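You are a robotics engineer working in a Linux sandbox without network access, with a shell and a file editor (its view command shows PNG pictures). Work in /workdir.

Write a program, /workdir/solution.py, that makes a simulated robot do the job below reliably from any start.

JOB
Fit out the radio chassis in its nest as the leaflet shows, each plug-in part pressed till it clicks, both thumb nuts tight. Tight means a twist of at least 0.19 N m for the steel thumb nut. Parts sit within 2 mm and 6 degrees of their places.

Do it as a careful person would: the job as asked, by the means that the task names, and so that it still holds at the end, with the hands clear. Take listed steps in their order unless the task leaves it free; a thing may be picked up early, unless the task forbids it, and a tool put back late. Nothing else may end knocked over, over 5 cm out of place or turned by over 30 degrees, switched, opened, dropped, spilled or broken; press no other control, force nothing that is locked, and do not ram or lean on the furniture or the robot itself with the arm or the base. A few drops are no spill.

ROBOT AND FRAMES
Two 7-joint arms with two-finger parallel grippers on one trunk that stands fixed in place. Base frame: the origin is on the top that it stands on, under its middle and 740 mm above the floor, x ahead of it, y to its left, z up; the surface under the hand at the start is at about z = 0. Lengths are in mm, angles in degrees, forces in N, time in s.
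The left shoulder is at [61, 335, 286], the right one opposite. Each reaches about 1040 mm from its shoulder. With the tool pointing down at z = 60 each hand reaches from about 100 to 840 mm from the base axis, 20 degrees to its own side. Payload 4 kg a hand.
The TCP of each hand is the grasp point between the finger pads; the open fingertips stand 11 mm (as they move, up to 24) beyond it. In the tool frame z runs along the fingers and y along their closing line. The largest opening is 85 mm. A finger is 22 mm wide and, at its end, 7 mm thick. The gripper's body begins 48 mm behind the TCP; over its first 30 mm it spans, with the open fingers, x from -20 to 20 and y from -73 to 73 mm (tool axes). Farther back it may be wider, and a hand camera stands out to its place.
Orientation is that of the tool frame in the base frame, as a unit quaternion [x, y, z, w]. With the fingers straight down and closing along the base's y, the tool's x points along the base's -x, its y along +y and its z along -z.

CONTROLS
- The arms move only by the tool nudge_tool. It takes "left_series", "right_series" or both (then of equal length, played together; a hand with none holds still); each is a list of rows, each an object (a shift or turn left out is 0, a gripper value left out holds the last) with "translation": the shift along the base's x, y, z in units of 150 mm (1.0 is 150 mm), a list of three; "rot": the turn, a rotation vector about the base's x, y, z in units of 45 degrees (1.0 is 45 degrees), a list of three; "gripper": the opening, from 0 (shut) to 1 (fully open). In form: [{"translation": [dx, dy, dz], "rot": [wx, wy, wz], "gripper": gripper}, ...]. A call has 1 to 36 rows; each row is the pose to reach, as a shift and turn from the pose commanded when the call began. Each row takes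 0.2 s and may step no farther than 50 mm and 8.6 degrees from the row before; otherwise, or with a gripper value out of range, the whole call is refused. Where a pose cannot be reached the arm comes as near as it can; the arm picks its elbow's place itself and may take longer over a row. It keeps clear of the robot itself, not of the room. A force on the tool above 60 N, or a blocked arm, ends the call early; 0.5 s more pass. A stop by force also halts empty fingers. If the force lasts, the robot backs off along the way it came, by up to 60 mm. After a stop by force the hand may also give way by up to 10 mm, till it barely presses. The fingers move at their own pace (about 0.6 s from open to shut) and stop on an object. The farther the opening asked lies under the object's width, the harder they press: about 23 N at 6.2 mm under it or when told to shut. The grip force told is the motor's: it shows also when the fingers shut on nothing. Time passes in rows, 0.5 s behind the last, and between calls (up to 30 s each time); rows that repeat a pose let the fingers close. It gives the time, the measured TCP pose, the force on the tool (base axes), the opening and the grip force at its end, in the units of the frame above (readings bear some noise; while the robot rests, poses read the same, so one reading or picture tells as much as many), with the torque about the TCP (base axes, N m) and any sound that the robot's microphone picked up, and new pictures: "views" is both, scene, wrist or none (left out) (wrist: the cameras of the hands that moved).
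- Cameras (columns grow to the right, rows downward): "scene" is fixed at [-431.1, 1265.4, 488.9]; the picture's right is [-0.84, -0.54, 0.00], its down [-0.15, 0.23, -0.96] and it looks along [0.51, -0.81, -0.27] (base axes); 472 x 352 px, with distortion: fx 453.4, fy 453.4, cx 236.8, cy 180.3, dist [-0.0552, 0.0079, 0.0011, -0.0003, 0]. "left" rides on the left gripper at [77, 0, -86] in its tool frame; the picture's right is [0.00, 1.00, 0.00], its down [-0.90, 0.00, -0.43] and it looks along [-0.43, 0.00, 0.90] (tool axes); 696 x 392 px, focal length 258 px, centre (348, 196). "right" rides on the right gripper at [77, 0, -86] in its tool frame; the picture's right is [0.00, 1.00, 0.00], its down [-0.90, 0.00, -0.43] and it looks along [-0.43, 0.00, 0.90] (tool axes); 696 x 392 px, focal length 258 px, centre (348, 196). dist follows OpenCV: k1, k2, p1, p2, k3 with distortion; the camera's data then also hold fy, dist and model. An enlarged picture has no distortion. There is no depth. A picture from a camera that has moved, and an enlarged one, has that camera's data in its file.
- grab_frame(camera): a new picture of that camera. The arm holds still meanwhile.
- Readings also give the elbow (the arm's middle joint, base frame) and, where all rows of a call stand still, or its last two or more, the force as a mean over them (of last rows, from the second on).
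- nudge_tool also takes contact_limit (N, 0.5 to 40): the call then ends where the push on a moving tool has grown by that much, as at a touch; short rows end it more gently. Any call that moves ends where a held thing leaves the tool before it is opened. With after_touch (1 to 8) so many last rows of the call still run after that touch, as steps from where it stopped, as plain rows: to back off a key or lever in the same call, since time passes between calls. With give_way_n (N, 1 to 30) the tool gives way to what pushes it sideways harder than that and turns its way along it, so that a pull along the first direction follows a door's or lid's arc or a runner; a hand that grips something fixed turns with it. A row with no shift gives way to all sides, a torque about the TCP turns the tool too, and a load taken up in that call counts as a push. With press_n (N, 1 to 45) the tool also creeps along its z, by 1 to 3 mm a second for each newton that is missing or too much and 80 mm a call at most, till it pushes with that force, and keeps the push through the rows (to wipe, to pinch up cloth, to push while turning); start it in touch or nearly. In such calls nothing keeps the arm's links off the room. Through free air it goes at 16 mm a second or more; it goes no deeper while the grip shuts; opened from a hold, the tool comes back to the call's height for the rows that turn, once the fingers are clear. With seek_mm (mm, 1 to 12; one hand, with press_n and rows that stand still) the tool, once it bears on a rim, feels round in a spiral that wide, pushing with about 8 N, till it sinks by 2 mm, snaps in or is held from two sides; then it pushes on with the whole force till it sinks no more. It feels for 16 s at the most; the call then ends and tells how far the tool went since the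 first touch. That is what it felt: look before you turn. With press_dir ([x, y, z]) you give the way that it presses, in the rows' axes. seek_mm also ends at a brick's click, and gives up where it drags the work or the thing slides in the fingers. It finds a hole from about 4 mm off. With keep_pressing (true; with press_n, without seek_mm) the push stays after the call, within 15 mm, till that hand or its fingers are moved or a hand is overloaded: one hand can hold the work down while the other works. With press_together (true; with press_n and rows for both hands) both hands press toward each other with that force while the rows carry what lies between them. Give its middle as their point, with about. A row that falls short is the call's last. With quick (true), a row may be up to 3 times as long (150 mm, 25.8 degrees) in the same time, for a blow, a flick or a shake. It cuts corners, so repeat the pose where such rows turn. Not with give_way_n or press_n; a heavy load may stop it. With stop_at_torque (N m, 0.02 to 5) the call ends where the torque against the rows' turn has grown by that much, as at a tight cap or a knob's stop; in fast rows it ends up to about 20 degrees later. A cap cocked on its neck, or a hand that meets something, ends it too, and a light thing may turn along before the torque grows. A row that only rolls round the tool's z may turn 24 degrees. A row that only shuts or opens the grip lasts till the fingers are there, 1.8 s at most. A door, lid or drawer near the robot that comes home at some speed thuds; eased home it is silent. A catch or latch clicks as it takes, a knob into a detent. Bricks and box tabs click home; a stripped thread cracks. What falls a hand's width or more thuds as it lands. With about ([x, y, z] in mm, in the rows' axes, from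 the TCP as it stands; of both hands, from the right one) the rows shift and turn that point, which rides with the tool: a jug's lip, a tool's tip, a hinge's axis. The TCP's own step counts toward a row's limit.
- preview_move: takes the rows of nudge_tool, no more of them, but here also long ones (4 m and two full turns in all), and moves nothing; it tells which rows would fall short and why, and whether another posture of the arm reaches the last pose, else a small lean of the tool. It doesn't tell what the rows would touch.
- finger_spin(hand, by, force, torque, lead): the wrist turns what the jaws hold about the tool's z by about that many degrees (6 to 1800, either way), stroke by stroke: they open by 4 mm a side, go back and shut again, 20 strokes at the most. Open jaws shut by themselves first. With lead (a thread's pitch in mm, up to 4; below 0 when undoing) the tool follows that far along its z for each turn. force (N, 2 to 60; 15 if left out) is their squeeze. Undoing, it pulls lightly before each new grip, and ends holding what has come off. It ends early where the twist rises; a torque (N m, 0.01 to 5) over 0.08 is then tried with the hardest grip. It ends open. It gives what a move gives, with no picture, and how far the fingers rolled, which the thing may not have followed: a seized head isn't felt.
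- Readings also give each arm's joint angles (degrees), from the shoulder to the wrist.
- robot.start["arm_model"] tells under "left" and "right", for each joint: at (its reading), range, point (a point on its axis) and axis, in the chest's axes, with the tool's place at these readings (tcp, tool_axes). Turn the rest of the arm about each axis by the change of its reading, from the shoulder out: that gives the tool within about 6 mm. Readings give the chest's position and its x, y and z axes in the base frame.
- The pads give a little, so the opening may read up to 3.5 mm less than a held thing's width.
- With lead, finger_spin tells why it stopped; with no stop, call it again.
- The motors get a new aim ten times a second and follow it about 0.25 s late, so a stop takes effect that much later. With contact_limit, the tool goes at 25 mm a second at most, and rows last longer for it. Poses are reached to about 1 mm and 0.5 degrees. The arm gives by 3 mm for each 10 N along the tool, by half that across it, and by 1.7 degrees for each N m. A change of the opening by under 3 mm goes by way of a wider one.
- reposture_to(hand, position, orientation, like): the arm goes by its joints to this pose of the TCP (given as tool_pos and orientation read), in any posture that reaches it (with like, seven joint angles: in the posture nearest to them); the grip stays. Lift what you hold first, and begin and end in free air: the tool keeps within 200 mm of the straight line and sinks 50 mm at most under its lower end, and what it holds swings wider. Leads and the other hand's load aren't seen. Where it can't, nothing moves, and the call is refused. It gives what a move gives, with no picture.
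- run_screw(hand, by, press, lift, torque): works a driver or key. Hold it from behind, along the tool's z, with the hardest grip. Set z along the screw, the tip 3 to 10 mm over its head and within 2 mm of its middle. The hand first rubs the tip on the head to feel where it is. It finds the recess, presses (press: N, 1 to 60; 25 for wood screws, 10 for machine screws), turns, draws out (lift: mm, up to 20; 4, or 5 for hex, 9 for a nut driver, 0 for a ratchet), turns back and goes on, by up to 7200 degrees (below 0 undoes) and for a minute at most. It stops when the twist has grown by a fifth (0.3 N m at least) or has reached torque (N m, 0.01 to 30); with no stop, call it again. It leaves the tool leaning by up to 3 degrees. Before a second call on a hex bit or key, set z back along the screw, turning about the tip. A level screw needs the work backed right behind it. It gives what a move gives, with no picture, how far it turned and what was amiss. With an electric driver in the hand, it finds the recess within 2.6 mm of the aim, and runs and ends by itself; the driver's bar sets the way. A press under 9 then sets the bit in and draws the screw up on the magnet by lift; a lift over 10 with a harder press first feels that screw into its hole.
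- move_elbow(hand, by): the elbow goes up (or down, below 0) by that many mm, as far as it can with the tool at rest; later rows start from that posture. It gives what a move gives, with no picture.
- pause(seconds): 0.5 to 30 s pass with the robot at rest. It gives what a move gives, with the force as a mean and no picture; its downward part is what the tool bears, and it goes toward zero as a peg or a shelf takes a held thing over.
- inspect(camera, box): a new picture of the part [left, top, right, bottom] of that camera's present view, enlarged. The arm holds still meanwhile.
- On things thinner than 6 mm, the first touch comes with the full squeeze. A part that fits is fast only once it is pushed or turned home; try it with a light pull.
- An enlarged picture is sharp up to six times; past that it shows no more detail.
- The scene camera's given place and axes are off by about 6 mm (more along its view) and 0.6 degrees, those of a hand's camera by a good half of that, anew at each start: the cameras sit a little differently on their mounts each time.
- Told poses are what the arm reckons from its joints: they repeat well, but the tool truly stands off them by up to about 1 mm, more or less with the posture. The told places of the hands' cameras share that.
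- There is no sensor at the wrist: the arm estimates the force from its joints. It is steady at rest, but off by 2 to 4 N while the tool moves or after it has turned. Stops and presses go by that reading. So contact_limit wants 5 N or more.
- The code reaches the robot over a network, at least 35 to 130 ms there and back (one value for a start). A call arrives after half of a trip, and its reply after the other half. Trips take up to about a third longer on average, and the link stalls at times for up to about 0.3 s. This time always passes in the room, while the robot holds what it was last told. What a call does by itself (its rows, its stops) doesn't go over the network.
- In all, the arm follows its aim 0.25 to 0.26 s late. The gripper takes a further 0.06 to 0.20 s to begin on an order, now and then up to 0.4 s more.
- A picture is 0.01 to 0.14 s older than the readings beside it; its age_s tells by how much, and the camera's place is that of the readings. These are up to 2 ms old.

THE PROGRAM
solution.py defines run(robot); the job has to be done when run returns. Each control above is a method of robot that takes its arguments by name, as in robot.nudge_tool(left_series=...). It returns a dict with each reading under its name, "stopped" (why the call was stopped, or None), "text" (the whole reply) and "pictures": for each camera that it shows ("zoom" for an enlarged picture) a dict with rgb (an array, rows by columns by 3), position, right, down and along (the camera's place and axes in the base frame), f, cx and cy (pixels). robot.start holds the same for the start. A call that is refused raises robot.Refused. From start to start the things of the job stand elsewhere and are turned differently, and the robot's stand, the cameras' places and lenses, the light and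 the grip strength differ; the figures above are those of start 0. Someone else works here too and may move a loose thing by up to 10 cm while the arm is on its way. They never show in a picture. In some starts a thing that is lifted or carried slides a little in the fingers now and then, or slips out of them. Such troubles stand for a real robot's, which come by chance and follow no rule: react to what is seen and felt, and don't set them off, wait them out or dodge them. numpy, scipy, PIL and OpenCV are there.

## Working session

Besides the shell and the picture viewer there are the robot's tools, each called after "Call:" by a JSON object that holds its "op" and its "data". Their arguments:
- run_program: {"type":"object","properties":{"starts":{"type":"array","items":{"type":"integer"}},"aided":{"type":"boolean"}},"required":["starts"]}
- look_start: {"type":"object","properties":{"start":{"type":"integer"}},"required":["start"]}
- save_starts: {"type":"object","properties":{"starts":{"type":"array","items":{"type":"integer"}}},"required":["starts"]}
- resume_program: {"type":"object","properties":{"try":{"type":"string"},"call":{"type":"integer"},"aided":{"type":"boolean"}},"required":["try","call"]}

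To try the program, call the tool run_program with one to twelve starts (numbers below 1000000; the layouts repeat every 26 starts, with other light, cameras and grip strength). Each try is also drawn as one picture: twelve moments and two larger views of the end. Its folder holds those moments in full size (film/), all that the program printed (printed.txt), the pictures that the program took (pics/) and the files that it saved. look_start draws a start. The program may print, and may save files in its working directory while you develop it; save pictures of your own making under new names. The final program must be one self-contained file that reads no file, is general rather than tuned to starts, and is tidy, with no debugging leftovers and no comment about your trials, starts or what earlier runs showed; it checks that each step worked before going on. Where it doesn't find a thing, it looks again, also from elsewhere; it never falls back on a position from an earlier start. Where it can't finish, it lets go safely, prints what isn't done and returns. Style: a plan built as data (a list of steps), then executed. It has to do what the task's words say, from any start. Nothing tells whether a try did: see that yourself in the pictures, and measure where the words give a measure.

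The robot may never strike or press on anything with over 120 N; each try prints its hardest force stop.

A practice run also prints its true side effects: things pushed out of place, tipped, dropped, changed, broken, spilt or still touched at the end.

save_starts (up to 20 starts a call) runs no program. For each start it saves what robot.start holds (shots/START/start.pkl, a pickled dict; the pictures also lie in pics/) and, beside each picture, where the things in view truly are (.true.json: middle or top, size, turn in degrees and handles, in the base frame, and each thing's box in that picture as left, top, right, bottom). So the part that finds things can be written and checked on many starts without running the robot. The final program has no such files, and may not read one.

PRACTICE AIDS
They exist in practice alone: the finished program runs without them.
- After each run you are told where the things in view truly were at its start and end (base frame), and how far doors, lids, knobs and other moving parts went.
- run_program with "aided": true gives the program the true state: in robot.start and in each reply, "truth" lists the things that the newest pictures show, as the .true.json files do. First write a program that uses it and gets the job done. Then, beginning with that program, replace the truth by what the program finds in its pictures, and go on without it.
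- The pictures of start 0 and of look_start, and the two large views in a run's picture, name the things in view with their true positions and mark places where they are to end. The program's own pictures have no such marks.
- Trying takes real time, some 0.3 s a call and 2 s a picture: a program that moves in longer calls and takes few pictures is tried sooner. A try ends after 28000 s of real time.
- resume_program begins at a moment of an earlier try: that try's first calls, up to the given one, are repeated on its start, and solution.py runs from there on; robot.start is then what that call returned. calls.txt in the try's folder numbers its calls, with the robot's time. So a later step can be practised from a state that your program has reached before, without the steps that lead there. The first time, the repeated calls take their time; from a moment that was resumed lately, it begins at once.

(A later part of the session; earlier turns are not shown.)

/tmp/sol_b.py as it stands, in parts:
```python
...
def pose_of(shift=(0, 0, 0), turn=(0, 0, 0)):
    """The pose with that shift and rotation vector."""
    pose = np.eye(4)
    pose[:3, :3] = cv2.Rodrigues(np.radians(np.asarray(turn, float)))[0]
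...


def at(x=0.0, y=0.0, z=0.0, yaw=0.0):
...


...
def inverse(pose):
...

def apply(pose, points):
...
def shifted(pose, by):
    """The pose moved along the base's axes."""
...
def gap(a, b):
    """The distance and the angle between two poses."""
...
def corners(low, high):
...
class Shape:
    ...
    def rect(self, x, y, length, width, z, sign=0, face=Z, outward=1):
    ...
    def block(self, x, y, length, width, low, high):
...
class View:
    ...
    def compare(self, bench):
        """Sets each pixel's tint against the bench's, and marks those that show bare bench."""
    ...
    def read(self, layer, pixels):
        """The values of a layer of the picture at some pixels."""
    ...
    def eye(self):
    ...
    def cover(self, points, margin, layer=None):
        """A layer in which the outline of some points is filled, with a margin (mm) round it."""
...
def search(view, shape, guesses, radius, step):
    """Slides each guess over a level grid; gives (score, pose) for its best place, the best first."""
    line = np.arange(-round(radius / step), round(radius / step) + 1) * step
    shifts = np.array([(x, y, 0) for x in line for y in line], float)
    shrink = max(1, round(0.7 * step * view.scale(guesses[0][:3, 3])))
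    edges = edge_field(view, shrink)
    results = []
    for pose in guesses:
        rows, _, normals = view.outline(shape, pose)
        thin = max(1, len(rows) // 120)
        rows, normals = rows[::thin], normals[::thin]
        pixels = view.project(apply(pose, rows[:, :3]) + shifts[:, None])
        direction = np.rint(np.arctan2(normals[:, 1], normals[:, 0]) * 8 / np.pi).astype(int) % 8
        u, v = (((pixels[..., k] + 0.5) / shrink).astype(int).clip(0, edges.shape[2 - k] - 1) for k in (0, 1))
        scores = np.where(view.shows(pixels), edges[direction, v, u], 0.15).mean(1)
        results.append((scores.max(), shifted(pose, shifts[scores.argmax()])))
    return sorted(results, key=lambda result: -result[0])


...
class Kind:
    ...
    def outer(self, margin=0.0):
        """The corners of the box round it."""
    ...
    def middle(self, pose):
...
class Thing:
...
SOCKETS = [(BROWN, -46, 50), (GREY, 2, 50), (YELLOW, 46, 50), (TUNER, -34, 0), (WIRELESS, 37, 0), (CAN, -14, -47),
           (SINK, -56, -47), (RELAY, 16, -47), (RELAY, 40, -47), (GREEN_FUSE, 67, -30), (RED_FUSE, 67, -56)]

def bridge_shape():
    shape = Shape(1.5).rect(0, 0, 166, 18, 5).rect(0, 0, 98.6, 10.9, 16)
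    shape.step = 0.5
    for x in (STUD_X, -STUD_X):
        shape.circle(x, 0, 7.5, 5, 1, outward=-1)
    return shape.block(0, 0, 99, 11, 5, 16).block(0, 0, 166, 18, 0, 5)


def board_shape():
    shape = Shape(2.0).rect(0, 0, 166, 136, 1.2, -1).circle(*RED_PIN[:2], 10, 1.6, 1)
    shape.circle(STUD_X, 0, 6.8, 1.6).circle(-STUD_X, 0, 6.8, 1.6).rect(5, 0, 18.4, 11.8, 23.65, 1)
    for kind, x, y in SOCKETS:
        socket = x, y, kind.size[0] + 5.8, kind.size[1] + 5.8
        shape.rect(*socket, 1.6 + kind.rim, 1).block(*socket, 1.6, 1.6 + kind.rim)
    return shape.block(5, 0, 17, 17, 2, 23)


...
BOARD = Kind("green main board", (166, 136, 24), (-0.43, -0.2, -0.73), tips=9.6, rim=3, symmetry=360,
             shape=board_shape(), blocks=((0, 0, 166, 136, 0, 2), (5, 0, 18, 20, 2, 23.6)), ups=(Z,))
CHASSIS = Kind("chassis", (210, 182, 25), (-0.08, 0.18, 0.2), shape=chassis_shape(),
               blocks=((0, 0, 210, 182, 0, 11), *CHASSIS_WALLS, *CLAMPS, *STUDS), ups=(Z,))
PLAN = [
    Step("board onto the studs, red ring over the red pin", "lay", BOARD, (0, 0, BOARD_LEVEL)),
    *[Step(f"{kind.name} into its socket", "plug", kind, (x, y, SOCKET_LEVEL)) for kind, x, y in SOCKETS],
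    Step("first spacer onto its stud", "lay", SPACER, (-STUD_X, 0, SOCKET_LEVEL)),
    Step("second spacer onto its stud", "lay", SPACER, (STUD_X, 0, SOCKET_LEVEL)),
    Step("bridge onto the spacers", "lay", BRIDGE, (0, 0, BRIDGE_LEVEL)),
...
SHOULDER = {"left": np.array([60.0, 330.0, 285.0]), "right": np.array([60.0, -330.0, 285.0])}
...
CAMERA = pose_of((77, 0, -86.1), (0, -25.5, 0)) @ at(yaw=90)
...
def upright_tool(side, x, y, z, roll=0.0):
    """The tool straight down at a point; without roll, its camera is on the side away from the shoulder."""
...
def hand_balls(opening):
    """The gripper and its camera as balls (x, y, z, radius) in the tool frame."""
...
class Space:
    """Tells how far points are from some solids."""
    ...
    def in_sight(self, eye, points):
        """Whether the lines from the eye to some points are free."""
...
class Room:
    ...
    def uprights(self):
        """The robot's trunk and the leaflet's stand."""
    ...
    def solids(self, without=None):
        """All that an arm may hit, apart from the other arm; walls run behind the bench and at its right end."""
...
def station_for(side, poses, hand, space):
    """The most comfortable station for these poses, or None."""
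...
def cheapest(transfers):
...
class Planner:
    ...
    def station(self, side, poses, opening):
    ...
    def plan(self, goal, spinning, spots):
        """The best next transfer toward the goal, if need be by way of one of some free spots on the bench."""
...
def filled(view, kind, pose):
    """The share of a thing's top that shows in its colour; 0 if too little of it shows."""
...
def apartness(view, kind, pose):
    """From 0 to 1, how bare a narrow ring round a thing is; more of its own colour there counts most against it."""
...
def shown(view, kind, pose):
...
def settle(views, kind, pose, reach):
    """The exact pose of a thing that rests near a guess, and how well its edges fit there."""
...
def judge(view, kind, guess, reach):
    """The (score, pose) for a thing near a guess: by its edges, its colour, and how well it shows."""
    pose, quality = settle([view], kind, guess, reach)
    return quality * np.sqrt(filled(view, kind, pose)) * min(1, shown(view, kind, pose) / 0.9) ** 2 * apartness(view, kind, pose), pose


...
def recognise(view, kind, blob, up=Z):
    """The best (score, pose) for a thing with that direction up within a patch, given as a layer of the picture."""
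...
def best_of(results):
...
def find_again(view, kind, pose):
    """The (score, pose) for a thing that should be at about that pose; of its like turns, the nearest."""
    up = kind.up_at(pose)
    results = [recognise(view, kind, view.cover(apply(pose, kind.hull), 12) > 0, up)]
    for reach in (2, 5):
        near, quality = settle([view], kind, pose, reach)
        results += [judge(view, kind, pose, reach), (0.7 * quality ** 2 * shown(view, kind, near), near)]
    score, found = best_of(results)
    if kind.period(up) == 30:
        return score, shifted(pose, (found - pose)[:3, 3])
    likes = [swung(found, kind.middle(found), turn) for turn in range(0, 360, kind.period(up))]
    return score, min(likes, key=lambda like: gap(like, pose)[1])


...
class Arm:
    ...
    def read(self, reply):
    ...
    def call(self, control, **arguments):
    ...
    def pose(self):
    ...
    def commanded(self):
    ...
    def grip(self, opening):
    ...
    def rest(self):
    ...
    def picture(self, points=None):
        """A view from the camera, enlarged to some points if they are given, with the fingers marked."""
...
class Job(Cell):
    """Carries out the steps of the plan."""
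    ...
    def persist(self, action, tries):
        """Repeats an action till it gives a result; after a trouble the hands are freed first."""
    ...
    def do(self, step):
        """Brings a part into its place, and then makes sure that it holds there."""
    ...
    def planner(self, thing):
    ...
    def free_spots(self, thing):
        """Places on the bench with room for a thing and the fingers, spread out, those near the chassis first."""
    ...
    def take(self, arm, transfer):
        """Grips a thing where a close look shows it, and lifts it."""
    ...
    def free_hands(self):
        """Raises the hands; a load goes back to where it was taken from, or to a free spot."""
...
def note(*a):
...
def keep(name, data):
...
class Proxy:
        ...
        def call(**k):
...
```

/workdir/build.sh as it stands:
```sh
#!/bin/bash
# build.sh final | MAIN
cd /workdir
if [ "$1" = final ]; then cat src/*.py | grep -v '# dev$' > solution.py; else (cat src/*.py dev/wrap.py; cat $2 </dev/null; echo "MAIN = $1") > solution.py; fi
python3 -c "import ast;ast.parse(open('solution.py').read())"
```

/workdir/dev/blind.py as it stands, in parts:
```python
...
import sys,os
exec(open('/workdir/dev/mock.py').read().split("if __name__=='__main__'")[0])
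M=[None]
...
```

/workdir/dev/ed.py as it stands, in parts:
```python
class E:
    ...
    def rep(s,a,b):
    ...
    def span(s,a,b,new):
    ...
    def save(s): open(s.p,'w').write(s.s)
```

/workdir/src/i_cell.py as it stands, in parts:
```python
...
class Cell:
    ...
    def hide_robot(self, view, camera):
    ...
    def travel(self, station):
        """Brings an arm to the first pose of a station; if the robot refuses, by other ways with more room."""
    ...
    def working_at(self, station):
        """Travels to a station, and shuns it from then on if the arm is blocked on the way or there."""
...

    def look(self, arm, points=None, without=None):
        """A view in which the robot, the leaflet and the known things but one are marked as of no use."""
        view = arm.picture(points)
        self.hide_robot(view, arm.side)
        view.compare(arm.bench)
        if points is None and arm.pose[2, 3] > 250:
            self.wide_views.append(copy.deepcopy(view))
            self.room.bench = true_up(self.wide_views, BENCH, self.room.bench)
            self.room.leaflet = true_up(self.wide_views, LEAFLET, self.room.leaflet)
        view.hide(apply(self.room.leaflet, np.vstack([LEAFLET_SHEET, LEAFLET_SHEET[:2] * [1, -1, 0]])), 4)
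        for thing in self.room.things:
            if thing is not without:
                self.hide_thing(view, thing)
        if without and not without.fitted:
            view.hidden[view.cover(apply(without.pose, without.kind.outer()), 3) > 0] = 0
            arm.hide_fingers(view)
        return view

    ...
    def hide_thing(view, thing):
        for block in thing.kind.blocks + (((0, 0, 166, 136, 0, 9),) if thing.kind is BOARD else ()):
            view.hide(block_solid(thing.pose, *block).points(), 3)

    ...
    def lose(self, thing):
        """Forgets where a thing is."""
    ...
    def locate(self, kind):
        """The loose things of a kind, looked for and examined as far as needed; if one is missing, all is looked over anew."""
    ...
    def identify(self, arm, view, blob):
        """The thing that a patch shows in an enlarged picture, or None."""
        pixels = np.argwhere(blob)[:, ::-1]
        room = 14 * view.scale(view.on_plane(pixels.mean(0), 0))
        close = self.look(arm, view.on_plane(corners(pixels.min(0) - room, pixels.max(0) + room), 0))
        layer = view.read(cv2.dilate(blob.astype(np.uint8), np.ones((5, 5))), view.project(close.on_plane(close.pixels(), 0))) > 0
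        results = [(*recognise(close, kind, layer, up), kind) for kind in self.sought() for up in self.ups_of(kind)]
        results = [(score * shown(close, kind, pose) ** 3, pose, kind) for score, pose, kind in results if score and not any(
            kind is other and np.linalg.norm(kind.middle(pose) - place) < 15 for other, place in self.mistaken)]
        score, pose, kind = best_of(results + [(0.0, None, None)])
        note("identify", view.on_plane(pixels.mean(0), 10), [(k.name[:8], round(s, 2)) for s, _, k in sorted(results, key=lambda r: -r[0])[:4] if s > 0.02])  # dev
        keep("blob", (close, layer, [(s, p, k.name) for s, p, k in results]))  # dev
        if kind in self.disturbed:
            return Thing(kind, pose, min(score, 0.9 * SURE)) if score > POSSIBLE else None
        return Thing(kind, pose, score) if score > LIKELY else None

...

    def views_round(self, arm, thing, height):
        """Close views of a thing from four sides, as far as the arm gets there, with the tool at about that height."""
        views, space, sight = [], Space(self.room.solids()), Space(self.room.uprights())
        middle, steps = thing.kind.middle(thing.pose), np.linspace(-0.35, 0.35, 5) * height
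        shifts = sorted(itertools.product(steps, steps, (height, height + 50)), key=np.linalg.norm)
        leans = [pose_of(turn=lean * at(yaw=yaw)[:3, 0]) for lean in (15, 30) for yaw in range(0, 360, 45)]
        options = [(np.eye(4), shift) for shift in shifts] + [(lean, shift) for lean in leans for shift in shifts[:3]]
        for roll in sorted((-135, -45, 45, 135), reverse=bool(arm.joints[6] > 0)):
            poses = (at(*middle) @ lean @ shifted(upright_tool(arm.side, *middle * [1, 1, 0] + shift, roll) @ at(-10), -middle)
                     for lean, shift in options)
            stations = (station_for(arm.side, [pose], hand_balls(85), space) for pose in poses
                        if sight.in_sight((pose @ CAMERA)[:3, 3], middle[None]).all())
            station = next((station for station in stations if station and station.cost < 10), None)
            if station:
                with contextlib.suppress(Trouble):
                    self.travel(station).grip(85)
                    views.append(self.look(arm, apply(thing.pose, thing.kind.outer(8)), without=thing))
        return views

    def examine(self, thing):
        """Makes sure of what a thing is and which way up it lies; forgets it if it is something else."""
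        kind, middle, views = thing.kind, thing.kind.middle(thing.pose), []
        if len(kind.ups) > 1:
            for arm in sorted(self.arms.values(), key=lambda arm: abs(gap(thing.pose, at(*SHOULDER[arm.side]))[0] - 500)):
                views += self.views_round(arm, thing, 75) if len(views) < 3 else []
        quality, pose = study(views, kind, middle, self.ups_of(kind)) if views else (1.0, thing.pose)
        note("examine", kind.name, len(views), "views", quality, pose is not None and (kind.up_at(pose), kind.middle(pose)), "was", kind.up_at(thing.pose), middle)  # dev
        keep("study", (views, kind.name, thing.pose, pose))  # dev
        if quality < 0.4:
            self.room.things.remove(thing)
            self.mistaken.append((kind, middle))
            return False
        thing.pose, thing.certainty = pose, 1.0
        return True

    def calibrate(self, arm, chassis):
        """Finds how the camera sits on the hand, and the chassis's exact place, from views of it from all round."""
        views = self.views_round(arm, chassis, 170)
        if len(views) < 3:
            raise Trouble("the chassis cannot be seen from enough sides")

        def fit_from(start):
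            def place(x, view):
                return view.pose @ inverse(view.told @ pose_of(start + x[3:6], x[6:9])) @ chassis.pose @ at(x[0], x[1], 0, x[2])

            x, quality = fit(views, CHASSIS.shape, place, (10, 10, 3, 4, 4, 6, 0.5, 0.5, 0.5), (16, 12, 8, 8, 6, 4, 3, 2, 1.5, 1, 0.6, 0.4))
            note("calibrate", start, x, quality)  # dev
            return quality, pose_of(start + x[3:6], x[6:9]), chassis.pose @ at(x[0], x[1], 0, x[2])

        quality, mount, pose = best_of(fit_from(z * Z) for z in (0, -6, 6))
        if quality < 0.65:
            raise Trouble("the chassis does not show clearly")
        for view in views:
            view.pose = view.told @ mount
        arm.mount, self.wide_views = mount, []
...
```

View /workdir/pics/m.png

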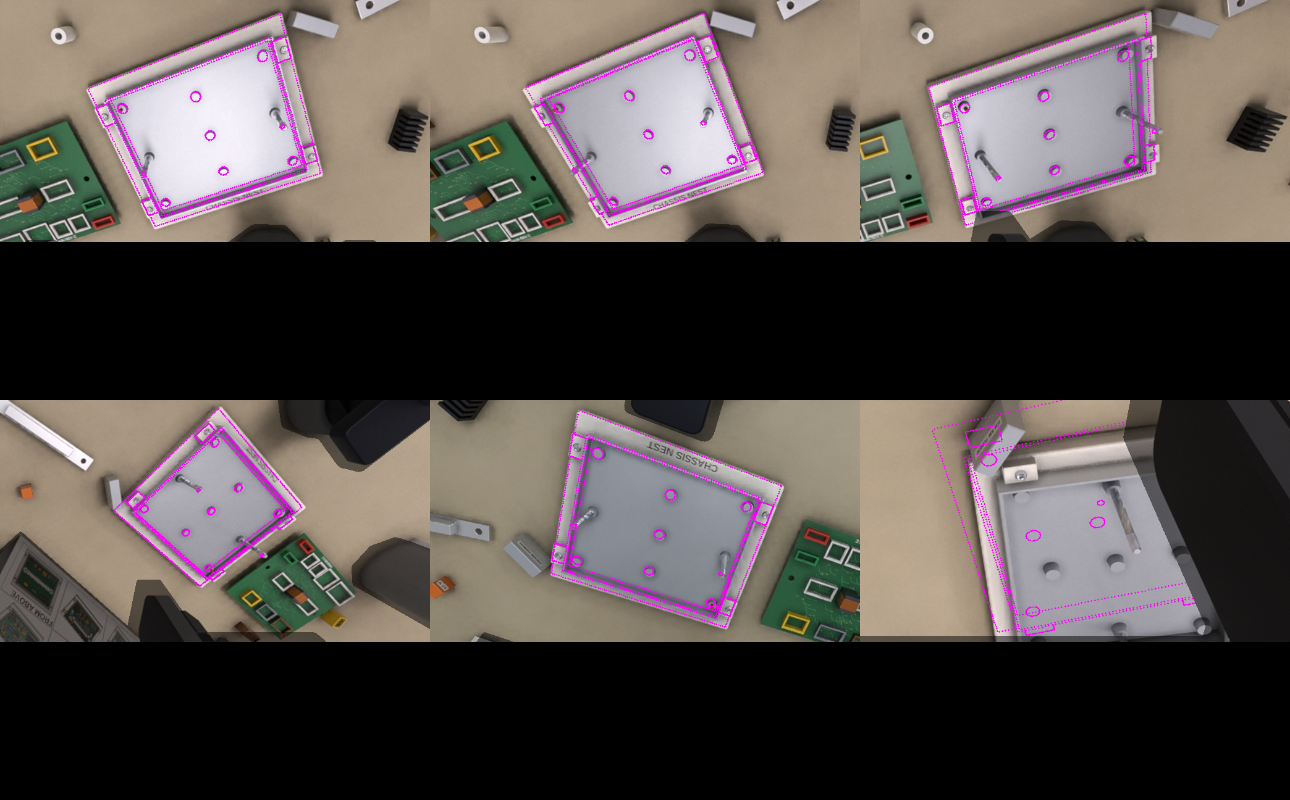

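```bash
cd /workdir && cp -r src /tmp/src_before_astray && cat > /tmp/e1.py <<'E'
import sys; sys.path.insert(0,'/workdir/dev')
from ed import E
E('src/g_sight.py').rep('''    results = [recognise(view, kind, view.cover(apply(pose, kind.hull), 12) > 0, up)]
    for reach in (2, 5):
        near, quality = settle([view], kind, pose, reach)
        results += [judge(view, kind, pose, reach), (0.7 * quality ** 2 * shown(view, kind, near), near)]
    score, found = best_of(results)
''','''    results = []
    for reach in (2, 5):
        near, quality = settle([view], kind, pose, reach)
        results += [judge(view, kind, pose, reach), (0.7 * quality ** 2 * shown(view, kind, near), near)]
    score, found = best_of(results + [recognise(view, kind, view.cover(apply(pose, kind.hull), 12) > 0, up)])
''').rep('''    return quality * np.sqrt(filled(view, kind, pose)) * min(1, shown(view, kind, pose) / 0.9) ** 2 * apartness(view, kind, pose), pose
''','''    apart = 1.0 if kind is CHASSIS else apartness(view, kind, pose)
    return quality * np.sqrt(filled(view, kind, pose)) * min(1, shown(view, kind, pose) / 0.9) ** 2 * apart, pose
''').save()
E('src/d_parts.py').rep('''

def bridge_shape():''','''SOCKET_BLOCKS = [(x, y, kind.size[0] + 5.8, kind.size[1] + 5.8, 1.6, 1.6 + kind.rim) for kind, x, y in SOCKETS]


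def bridge_shape():''').rep('''    for kind, x, y in SOCKETS:
        socket = x, y, kind.size[0] + 5.8, kind.size[1] + 5.8
        shape.rect(*socket, 1.6 + kind.rim, 1).block(*socket, 1.6, 1.6 + kind.rim)
''','''    for socket in SOCKET_BLOCKS:
        shape.rect(*socket[:4], socket[5], 1).block(*socket)
''').rep("blocks=((0, 0, 166, 136, 0, 2), (5, 0, 18, 20, 2, 23.6))","blocks=((0, 0, 166, 136, 0, 2), *SOCKET_BLOCKS, (5, 0, 18, 20, 2, 23.6))").save()
E('src/i_cell.py').rep('''        if kind in self.disturbed:
            return Thing''','''        if kind is CHASSIS or kind in self.disturbed:
            return Thing''').rep('''        for block in thing.kind.blocks + (((0, 0, 166, 136, 0, 9),) if thing.kind is BOARD else ()):
''','''        for block in thing.kind.blocks:
''').rep('''    def look(self, arm, points=None, without=None):
        """A view in which the robot, the leaflet and the known things but one are marked as of no use."""
        view = arm.picture(points)
        self.hide_robot(view, arm.side)
        view.compare(arm.bench)
''','''    def glance(self, arm, points=None):
        """A view with its tints, in which the robot is marked as of no use."""
        view = arm.picture(points)
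        self.hide_robot(view, arm.side)
        return view.compare(arm.bench)

    def look(self, arm, points=None, without=None):
        """A view in which the robot, the leaflet and the known things but one are marked as of no use."""
        view = self.glance(arm, points)
''').span('    def views_round','    def examine','''    def views_round(self, arms, middle, height, take_view):
        """Views of a point from four sides, with the tool at about that height, by further arms if one gets too few."""
        views = []
        for arm in arms:
            for roll in sorted((-135, -45, 45, 135), reverse=bool(arm.joints[6] > 0)):
                if station := self.viewpoint(arm.side, middle, height, roll):
                    with contextlib.suppress(Trouble):
                        self.travel(station).grip(85)
                        views.append(take_view(arm))
            if len(views) >= 3:
                break
        return views

    def viewpoint(self, side, middle, height, roll):
        """A station from which the camera sees a point, as nearly from over it as there is room for; or None."""
        space, sight, steps = Space(self.room.solids()), Space(self.room.uprights()), np.linspace(-0.35, 0.35, 5) * height
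        shifts = sorted(itertools.product(steps, steps, (height, height + 50)), key=np.linalg.norm)
        leans = [pose_of(turn=lean * at(yaw=yaw)[:3, 0]) for lean in (15, 30) for yaw in range(0, 360, 45)]
        options = [(np.eye(4), shift) for shift in shifts] + [(lean, shift) for lean in leans for shift in shifts[:3]]
        poses = (at(*middle) @ lean @ shifted(upright_tool(side, *middle * [1, 1, 0] + shift, roll) @ at(-10), -middle)
                 for lean, shift in options)
        stations = (station_for(side, [pose], hand_balls(85), space) for pose in poses
                    if sight.in_sight((pose @ CAMERA)[:3, 3], middle[None]).all())
        return next((station for station in stations if station and station.cost < 10), None)

    def arms_for(self, point):
        """Both arms, first the one that works more easily at a point."""
        return sorted(self.arms.values(), key=lambda arm: abs(np.linalg.norm(point - SHOULDER[arm.side]) - 500))

''').rep('''            for arm in sorted(self.arms.values(), key=lambda arm: abs(gap(thing.pose, at(*SHOULDER[arm.side]))[0] - 500)):
                views += self.views_round(arm, thing, 75) if len(views) < 3 else []
''','''            views = self.views_round(self.arms_for(middle), middle, 75, lambda arm: self.look(arm, apply(thing.pose, kind.outer(8)), thing))
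''').rep('''        views = self.views_round(arm, chassis, 170)
''','''        frame = apply(chassis.pose, CHASSIS.outer(8))
        views = self.views_round([arm], frame.mean(0), 170, lambda _: self.look(arm, frame, chassis))
''').save()
E
python3 /tmp/e1.py && cat > dev/drop_data.py <<'E'
def let_slip(job, step, rng, offset=None):
    """dev: take the part and let it fall over the chassis"""
    goal = job.chassis.pose @ at(*step.place)
    transfer = cheapest(job.planner(t).plan(goal, step.action == "screw", job.free_spots(t)) for t in job.locate(step.kind))
    if not transfer.final: return False
    with job.working_at(transfer.take) as arm: job.take(arm, transfer)
    job.travel(transfer.leave)
    spot = apply(job.chassis.pose, np.r_[rng.uniform([-70, -55], [70, 55]) if offset is None else offset, 0])
    if rng.random() < 0.25 and offset is None: spot = arm.pose[:3, 3]
    v = at(yaw=rng.uniform(0, 360))[:3, 0] * rng.uniform(0, 12)
    arm.shift(shifted(arm.commanded, (spot - arm.commanded[:3, 3]) * [1, 1, 0] - 2 * v), 25)
    rows = [{"translation": (v * k / 150).tolist()} for k in (1, 2, 3, 4, 4, 4)]
    rows[1]["gripper"] = (arm.opening + 10) / 85
    thing, arm.load = arm.load, None
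    arm.call("nudge_tool", **{arm.side + "_series": rows}); arm.rest(); arm.aim = arm.reading
    thing.pose = arm.pose @ arm.held; job.lose(thing); note("DROPPED", step.kind.name, thing.pose[:3, 3])
    return True

def drop_data(robot):
    seed = int(abs(robot.start['left_tool_pos'][0] * 10)) if 0 else int(robot.start['pictures']['scene']['rgb'].sum() % 100003)
    rng = np.random.default_rng(seed)
    job = Job(robot); job.persist(job.prepare, 3)
    first = int(os.path.basename(os.getcwd())[-1]) if 0 else [0, 1, 3, 4, 6, 8, 9, 10, 12, 13, 14, 15][START_INDEX(robot)]
    for k, step in enumerate(PLAN):
        if k < first: job.do(step); continue
        if k >= first + (1 if first == 0 else 3): break
        offs = [(-50, 0), (50, 0), (0, 0)][k - first] + rng.uniform([-15, -50], [15, 50])
        try:
            if not let_slip(job, step, rng, offs * (0.4 if step.kind.size[0] > 100 else 1)): continue
        except (Trouble, Failure) as e: note('skip', e); job.free_hands(); continue
        mid = job.chassis.pose[:3, 3] + 25 * Z
        frame = mid + corners((-140, -140, -25), (140, 140, 40))
        wide = job.views_round(job.arms_for(mid), mid, 170, lambda arm: job.glance(arm, frame))
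        true = [t for t in TRUTH[0] if t['name'] == step.kind.name]
        known = [t.kind.middle(t.pose) for t in job.room.things if t.kind is step.kind]
        true = [t for t in true if all(np.linalg.norm(np.array(t['centre']) - p) > 8 for p in known)]
        close = []
        if true:
            c = np.array(true[0]['centre']); note('TRUE', true[0], apply(inverse(job.chassis.pose), c))
            close = job.views_round(job.arms_for(c), c, c[2] + 75, lambda arm: job.glance(arm, c + corners((-1, -1, -1), (1, 1, 1)) * (max(step.kind.size) / 2 + 10)))
        keep('astray', (wide, close, step.kind.name, [(t.kind.name, t.pose, t.fitted) for t in job.room.things], job.room.bench, job.room.leaflet, true))
        if true: job.room.things.append(Thing(step.kind, at(*c) @ at(z=-step.kind.size[2] / 2), 1.0, True))
import os
def START_INDEX(robot):
    note('cwd', os.getcwd())
    return int(robot.start['pictures']['scene']['rgb'].sum() % 12)
E
./build.sh plain_run && cp solution.py /tmp/sol_b.py && cd dev && cat bs.sh && sed -n 1,200p blind.py | head -120
```

```text
#!/bin/bash
# blind summary
for a in "$@"; do L=/tmp/blind_$a/log.txt; echo "$a legs $(grep -c ' repos' $L) explore $(grep -c EXPLORE $L) trouble $(grep -c -i trouble $L) shifts $(grep -c 'final False' $L) maxz $(grep ' repos' $L | sed 's/.*-> \[//; s/\].*//' | awk -F, '{if($3>m)m=$3}END{print m}') time $(tail -1 $L | cut -d' ' -f1)"; done
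"""The mock with true sight, to test planning. blind.py ROOM... ; env FALL=1 lays parts down."""
import sys,os
exec(open('/workdir/dev/mock.py').read().split("if __name__=='__main__'")[0])
M=[None]
def survey(s,kinds,around=None,spread=0):
    for t in M[0].things:
        if not any(getattr(u,'real',None) is t for u in s.room.things) and (t.kind is CHASSIS or s.room.things):
            u=Thing(t.kind,t.pose.copy());u.real=t;s.room.things.append(u)
            if t.kind is CHASSIS: break
    s.room.bench,s.room.leaflet=M[0].B,M[0].L;s.seen_bare[:]=True
    return True
Cell.survey=survey;Cell.examine=lambda s,t:True
def calibrate(s,arm,ch): arm.chassis=ch.pose
Cell.calibrate=calibrate
class V:
    def hide(s,*a): pass
Cell.look=lambda *a,**k:V();Arm.picture=lambda *a:V()
find_again=lambda v,k,p:(1,p);filled=lambda *a:1;refine=lambda v,s,p,*a:(p,1);keep=lambda *a:None
Job.height_seen=staticmethod(lambda arm,t,g:(t.real.pose-t.pose)[2,3])
def floor(s,th):
    p=(inverse(s.ch)@th.pose)[:3,3]
    for st in PLAN:
        if st.kind is th.kind and np.hypot(*(p-st.place)[:2])<1.2: return st.place[2]+(6.6 if st.kind is NUT else 0)
    return th.pose[2,3]-apply(th.pose,th.kind.hull)[:,2].min()
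Mock.floor=floor
nudge=Mock.nudge_tool
def nudge_tool(s,**k):
    h='left' if 'left_series' in k else 'right';r=nudge(s,**k)
    if k[h+'_series'][0].get('gripper')==0:
        T=s.T[h];th=min(s.things[1:],key=lambda t:np.linalg.norm(apply(t.pose,np.r_[t.kind.blocks[-1][:2],np.mean(t.kind.blocks[-1][4:])])-apply(T,15*Z)))
        x,y,l,w,lo,hi=th.kind.blocks[-1];s.w[h]=w if th.kind.round else np.ptp(apply(inverse(T)@th.pose,corners((x-l/2,y-w/2,lo),(x+l/2,y+w/2,hi)))[:,1]);s.held[h]=th,inverse(T)@th.pose;r=s.reply()
    return r
Mock.nudge_tool=nudge_tool
_ex=explore
def explore(n,f):
    t=time.time();r=_ex(n,f);note('EXPLORE',n[0].round(),n[1].round(),r is not None,round(time.time()-t,1));return r
for a in sys.argv[1:]:
    d=f'/tmp/blind_{a}';os.system(f'rm -rf {d}; mkdir -p {d}')
    r=pickle.load(open(glob.glob(f'/workdir/runs/{a}/*room.pkl')[0],'rb'));r=r if len(r)>2 else r[0];m=M[0]=Mock(int(a.split('start')[1])%26,r[2]);m.B,m.L=r[0],r[1]
    if os.environ.get('FALL'):
        rng=np.random.default_rng(int(os.environ['FALL']))
        for t in m.things[1:]:
            if len(t.kind.ups)>1:
                up=t.kind.ups[rng.integers(1,len(t.kind.ups))];t.pose=at(*t.pose[:2,3],0,rng.uniform(0,360))@t.kind.resting(up)
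    CAP=1e9;os.chdir(d);print('==',a);run(m);m.report()
```

```bash
cd /workdir && python3 - <<'E'
s=open('dev/drop_data.py').read()
s=s.replace("    return int(robot.start['pictures']['scene']['rgb'].sum() % 12)","    m = re.search(r'start(\\d+)', os.getcwd())\n    return int(m.group(1)) % 12 if m else int(robot.start['pictures']['scene']['rgb'].sum() % 12)")
open('dev/drop_data.py','w').write(s)
E
cd dev && (SRC=/tmp/sol_b.py timeout 500 python3 blind.py 030_start160 2>&1 | tail -5 | cut -c1-200); ./bs.sh 030_start160; cd .. && ./build.sh drop_data dev/drop_data.py
```

```text
== 030_start160
All parts are fitted and both thumb nuts are tight.
robot time 1267.6109121063673 real 33 cpu 36
not in place: []
030_start160 legs 81 explore 2 trouble 0 shifts 3 maxz  400.0 time [1268
```

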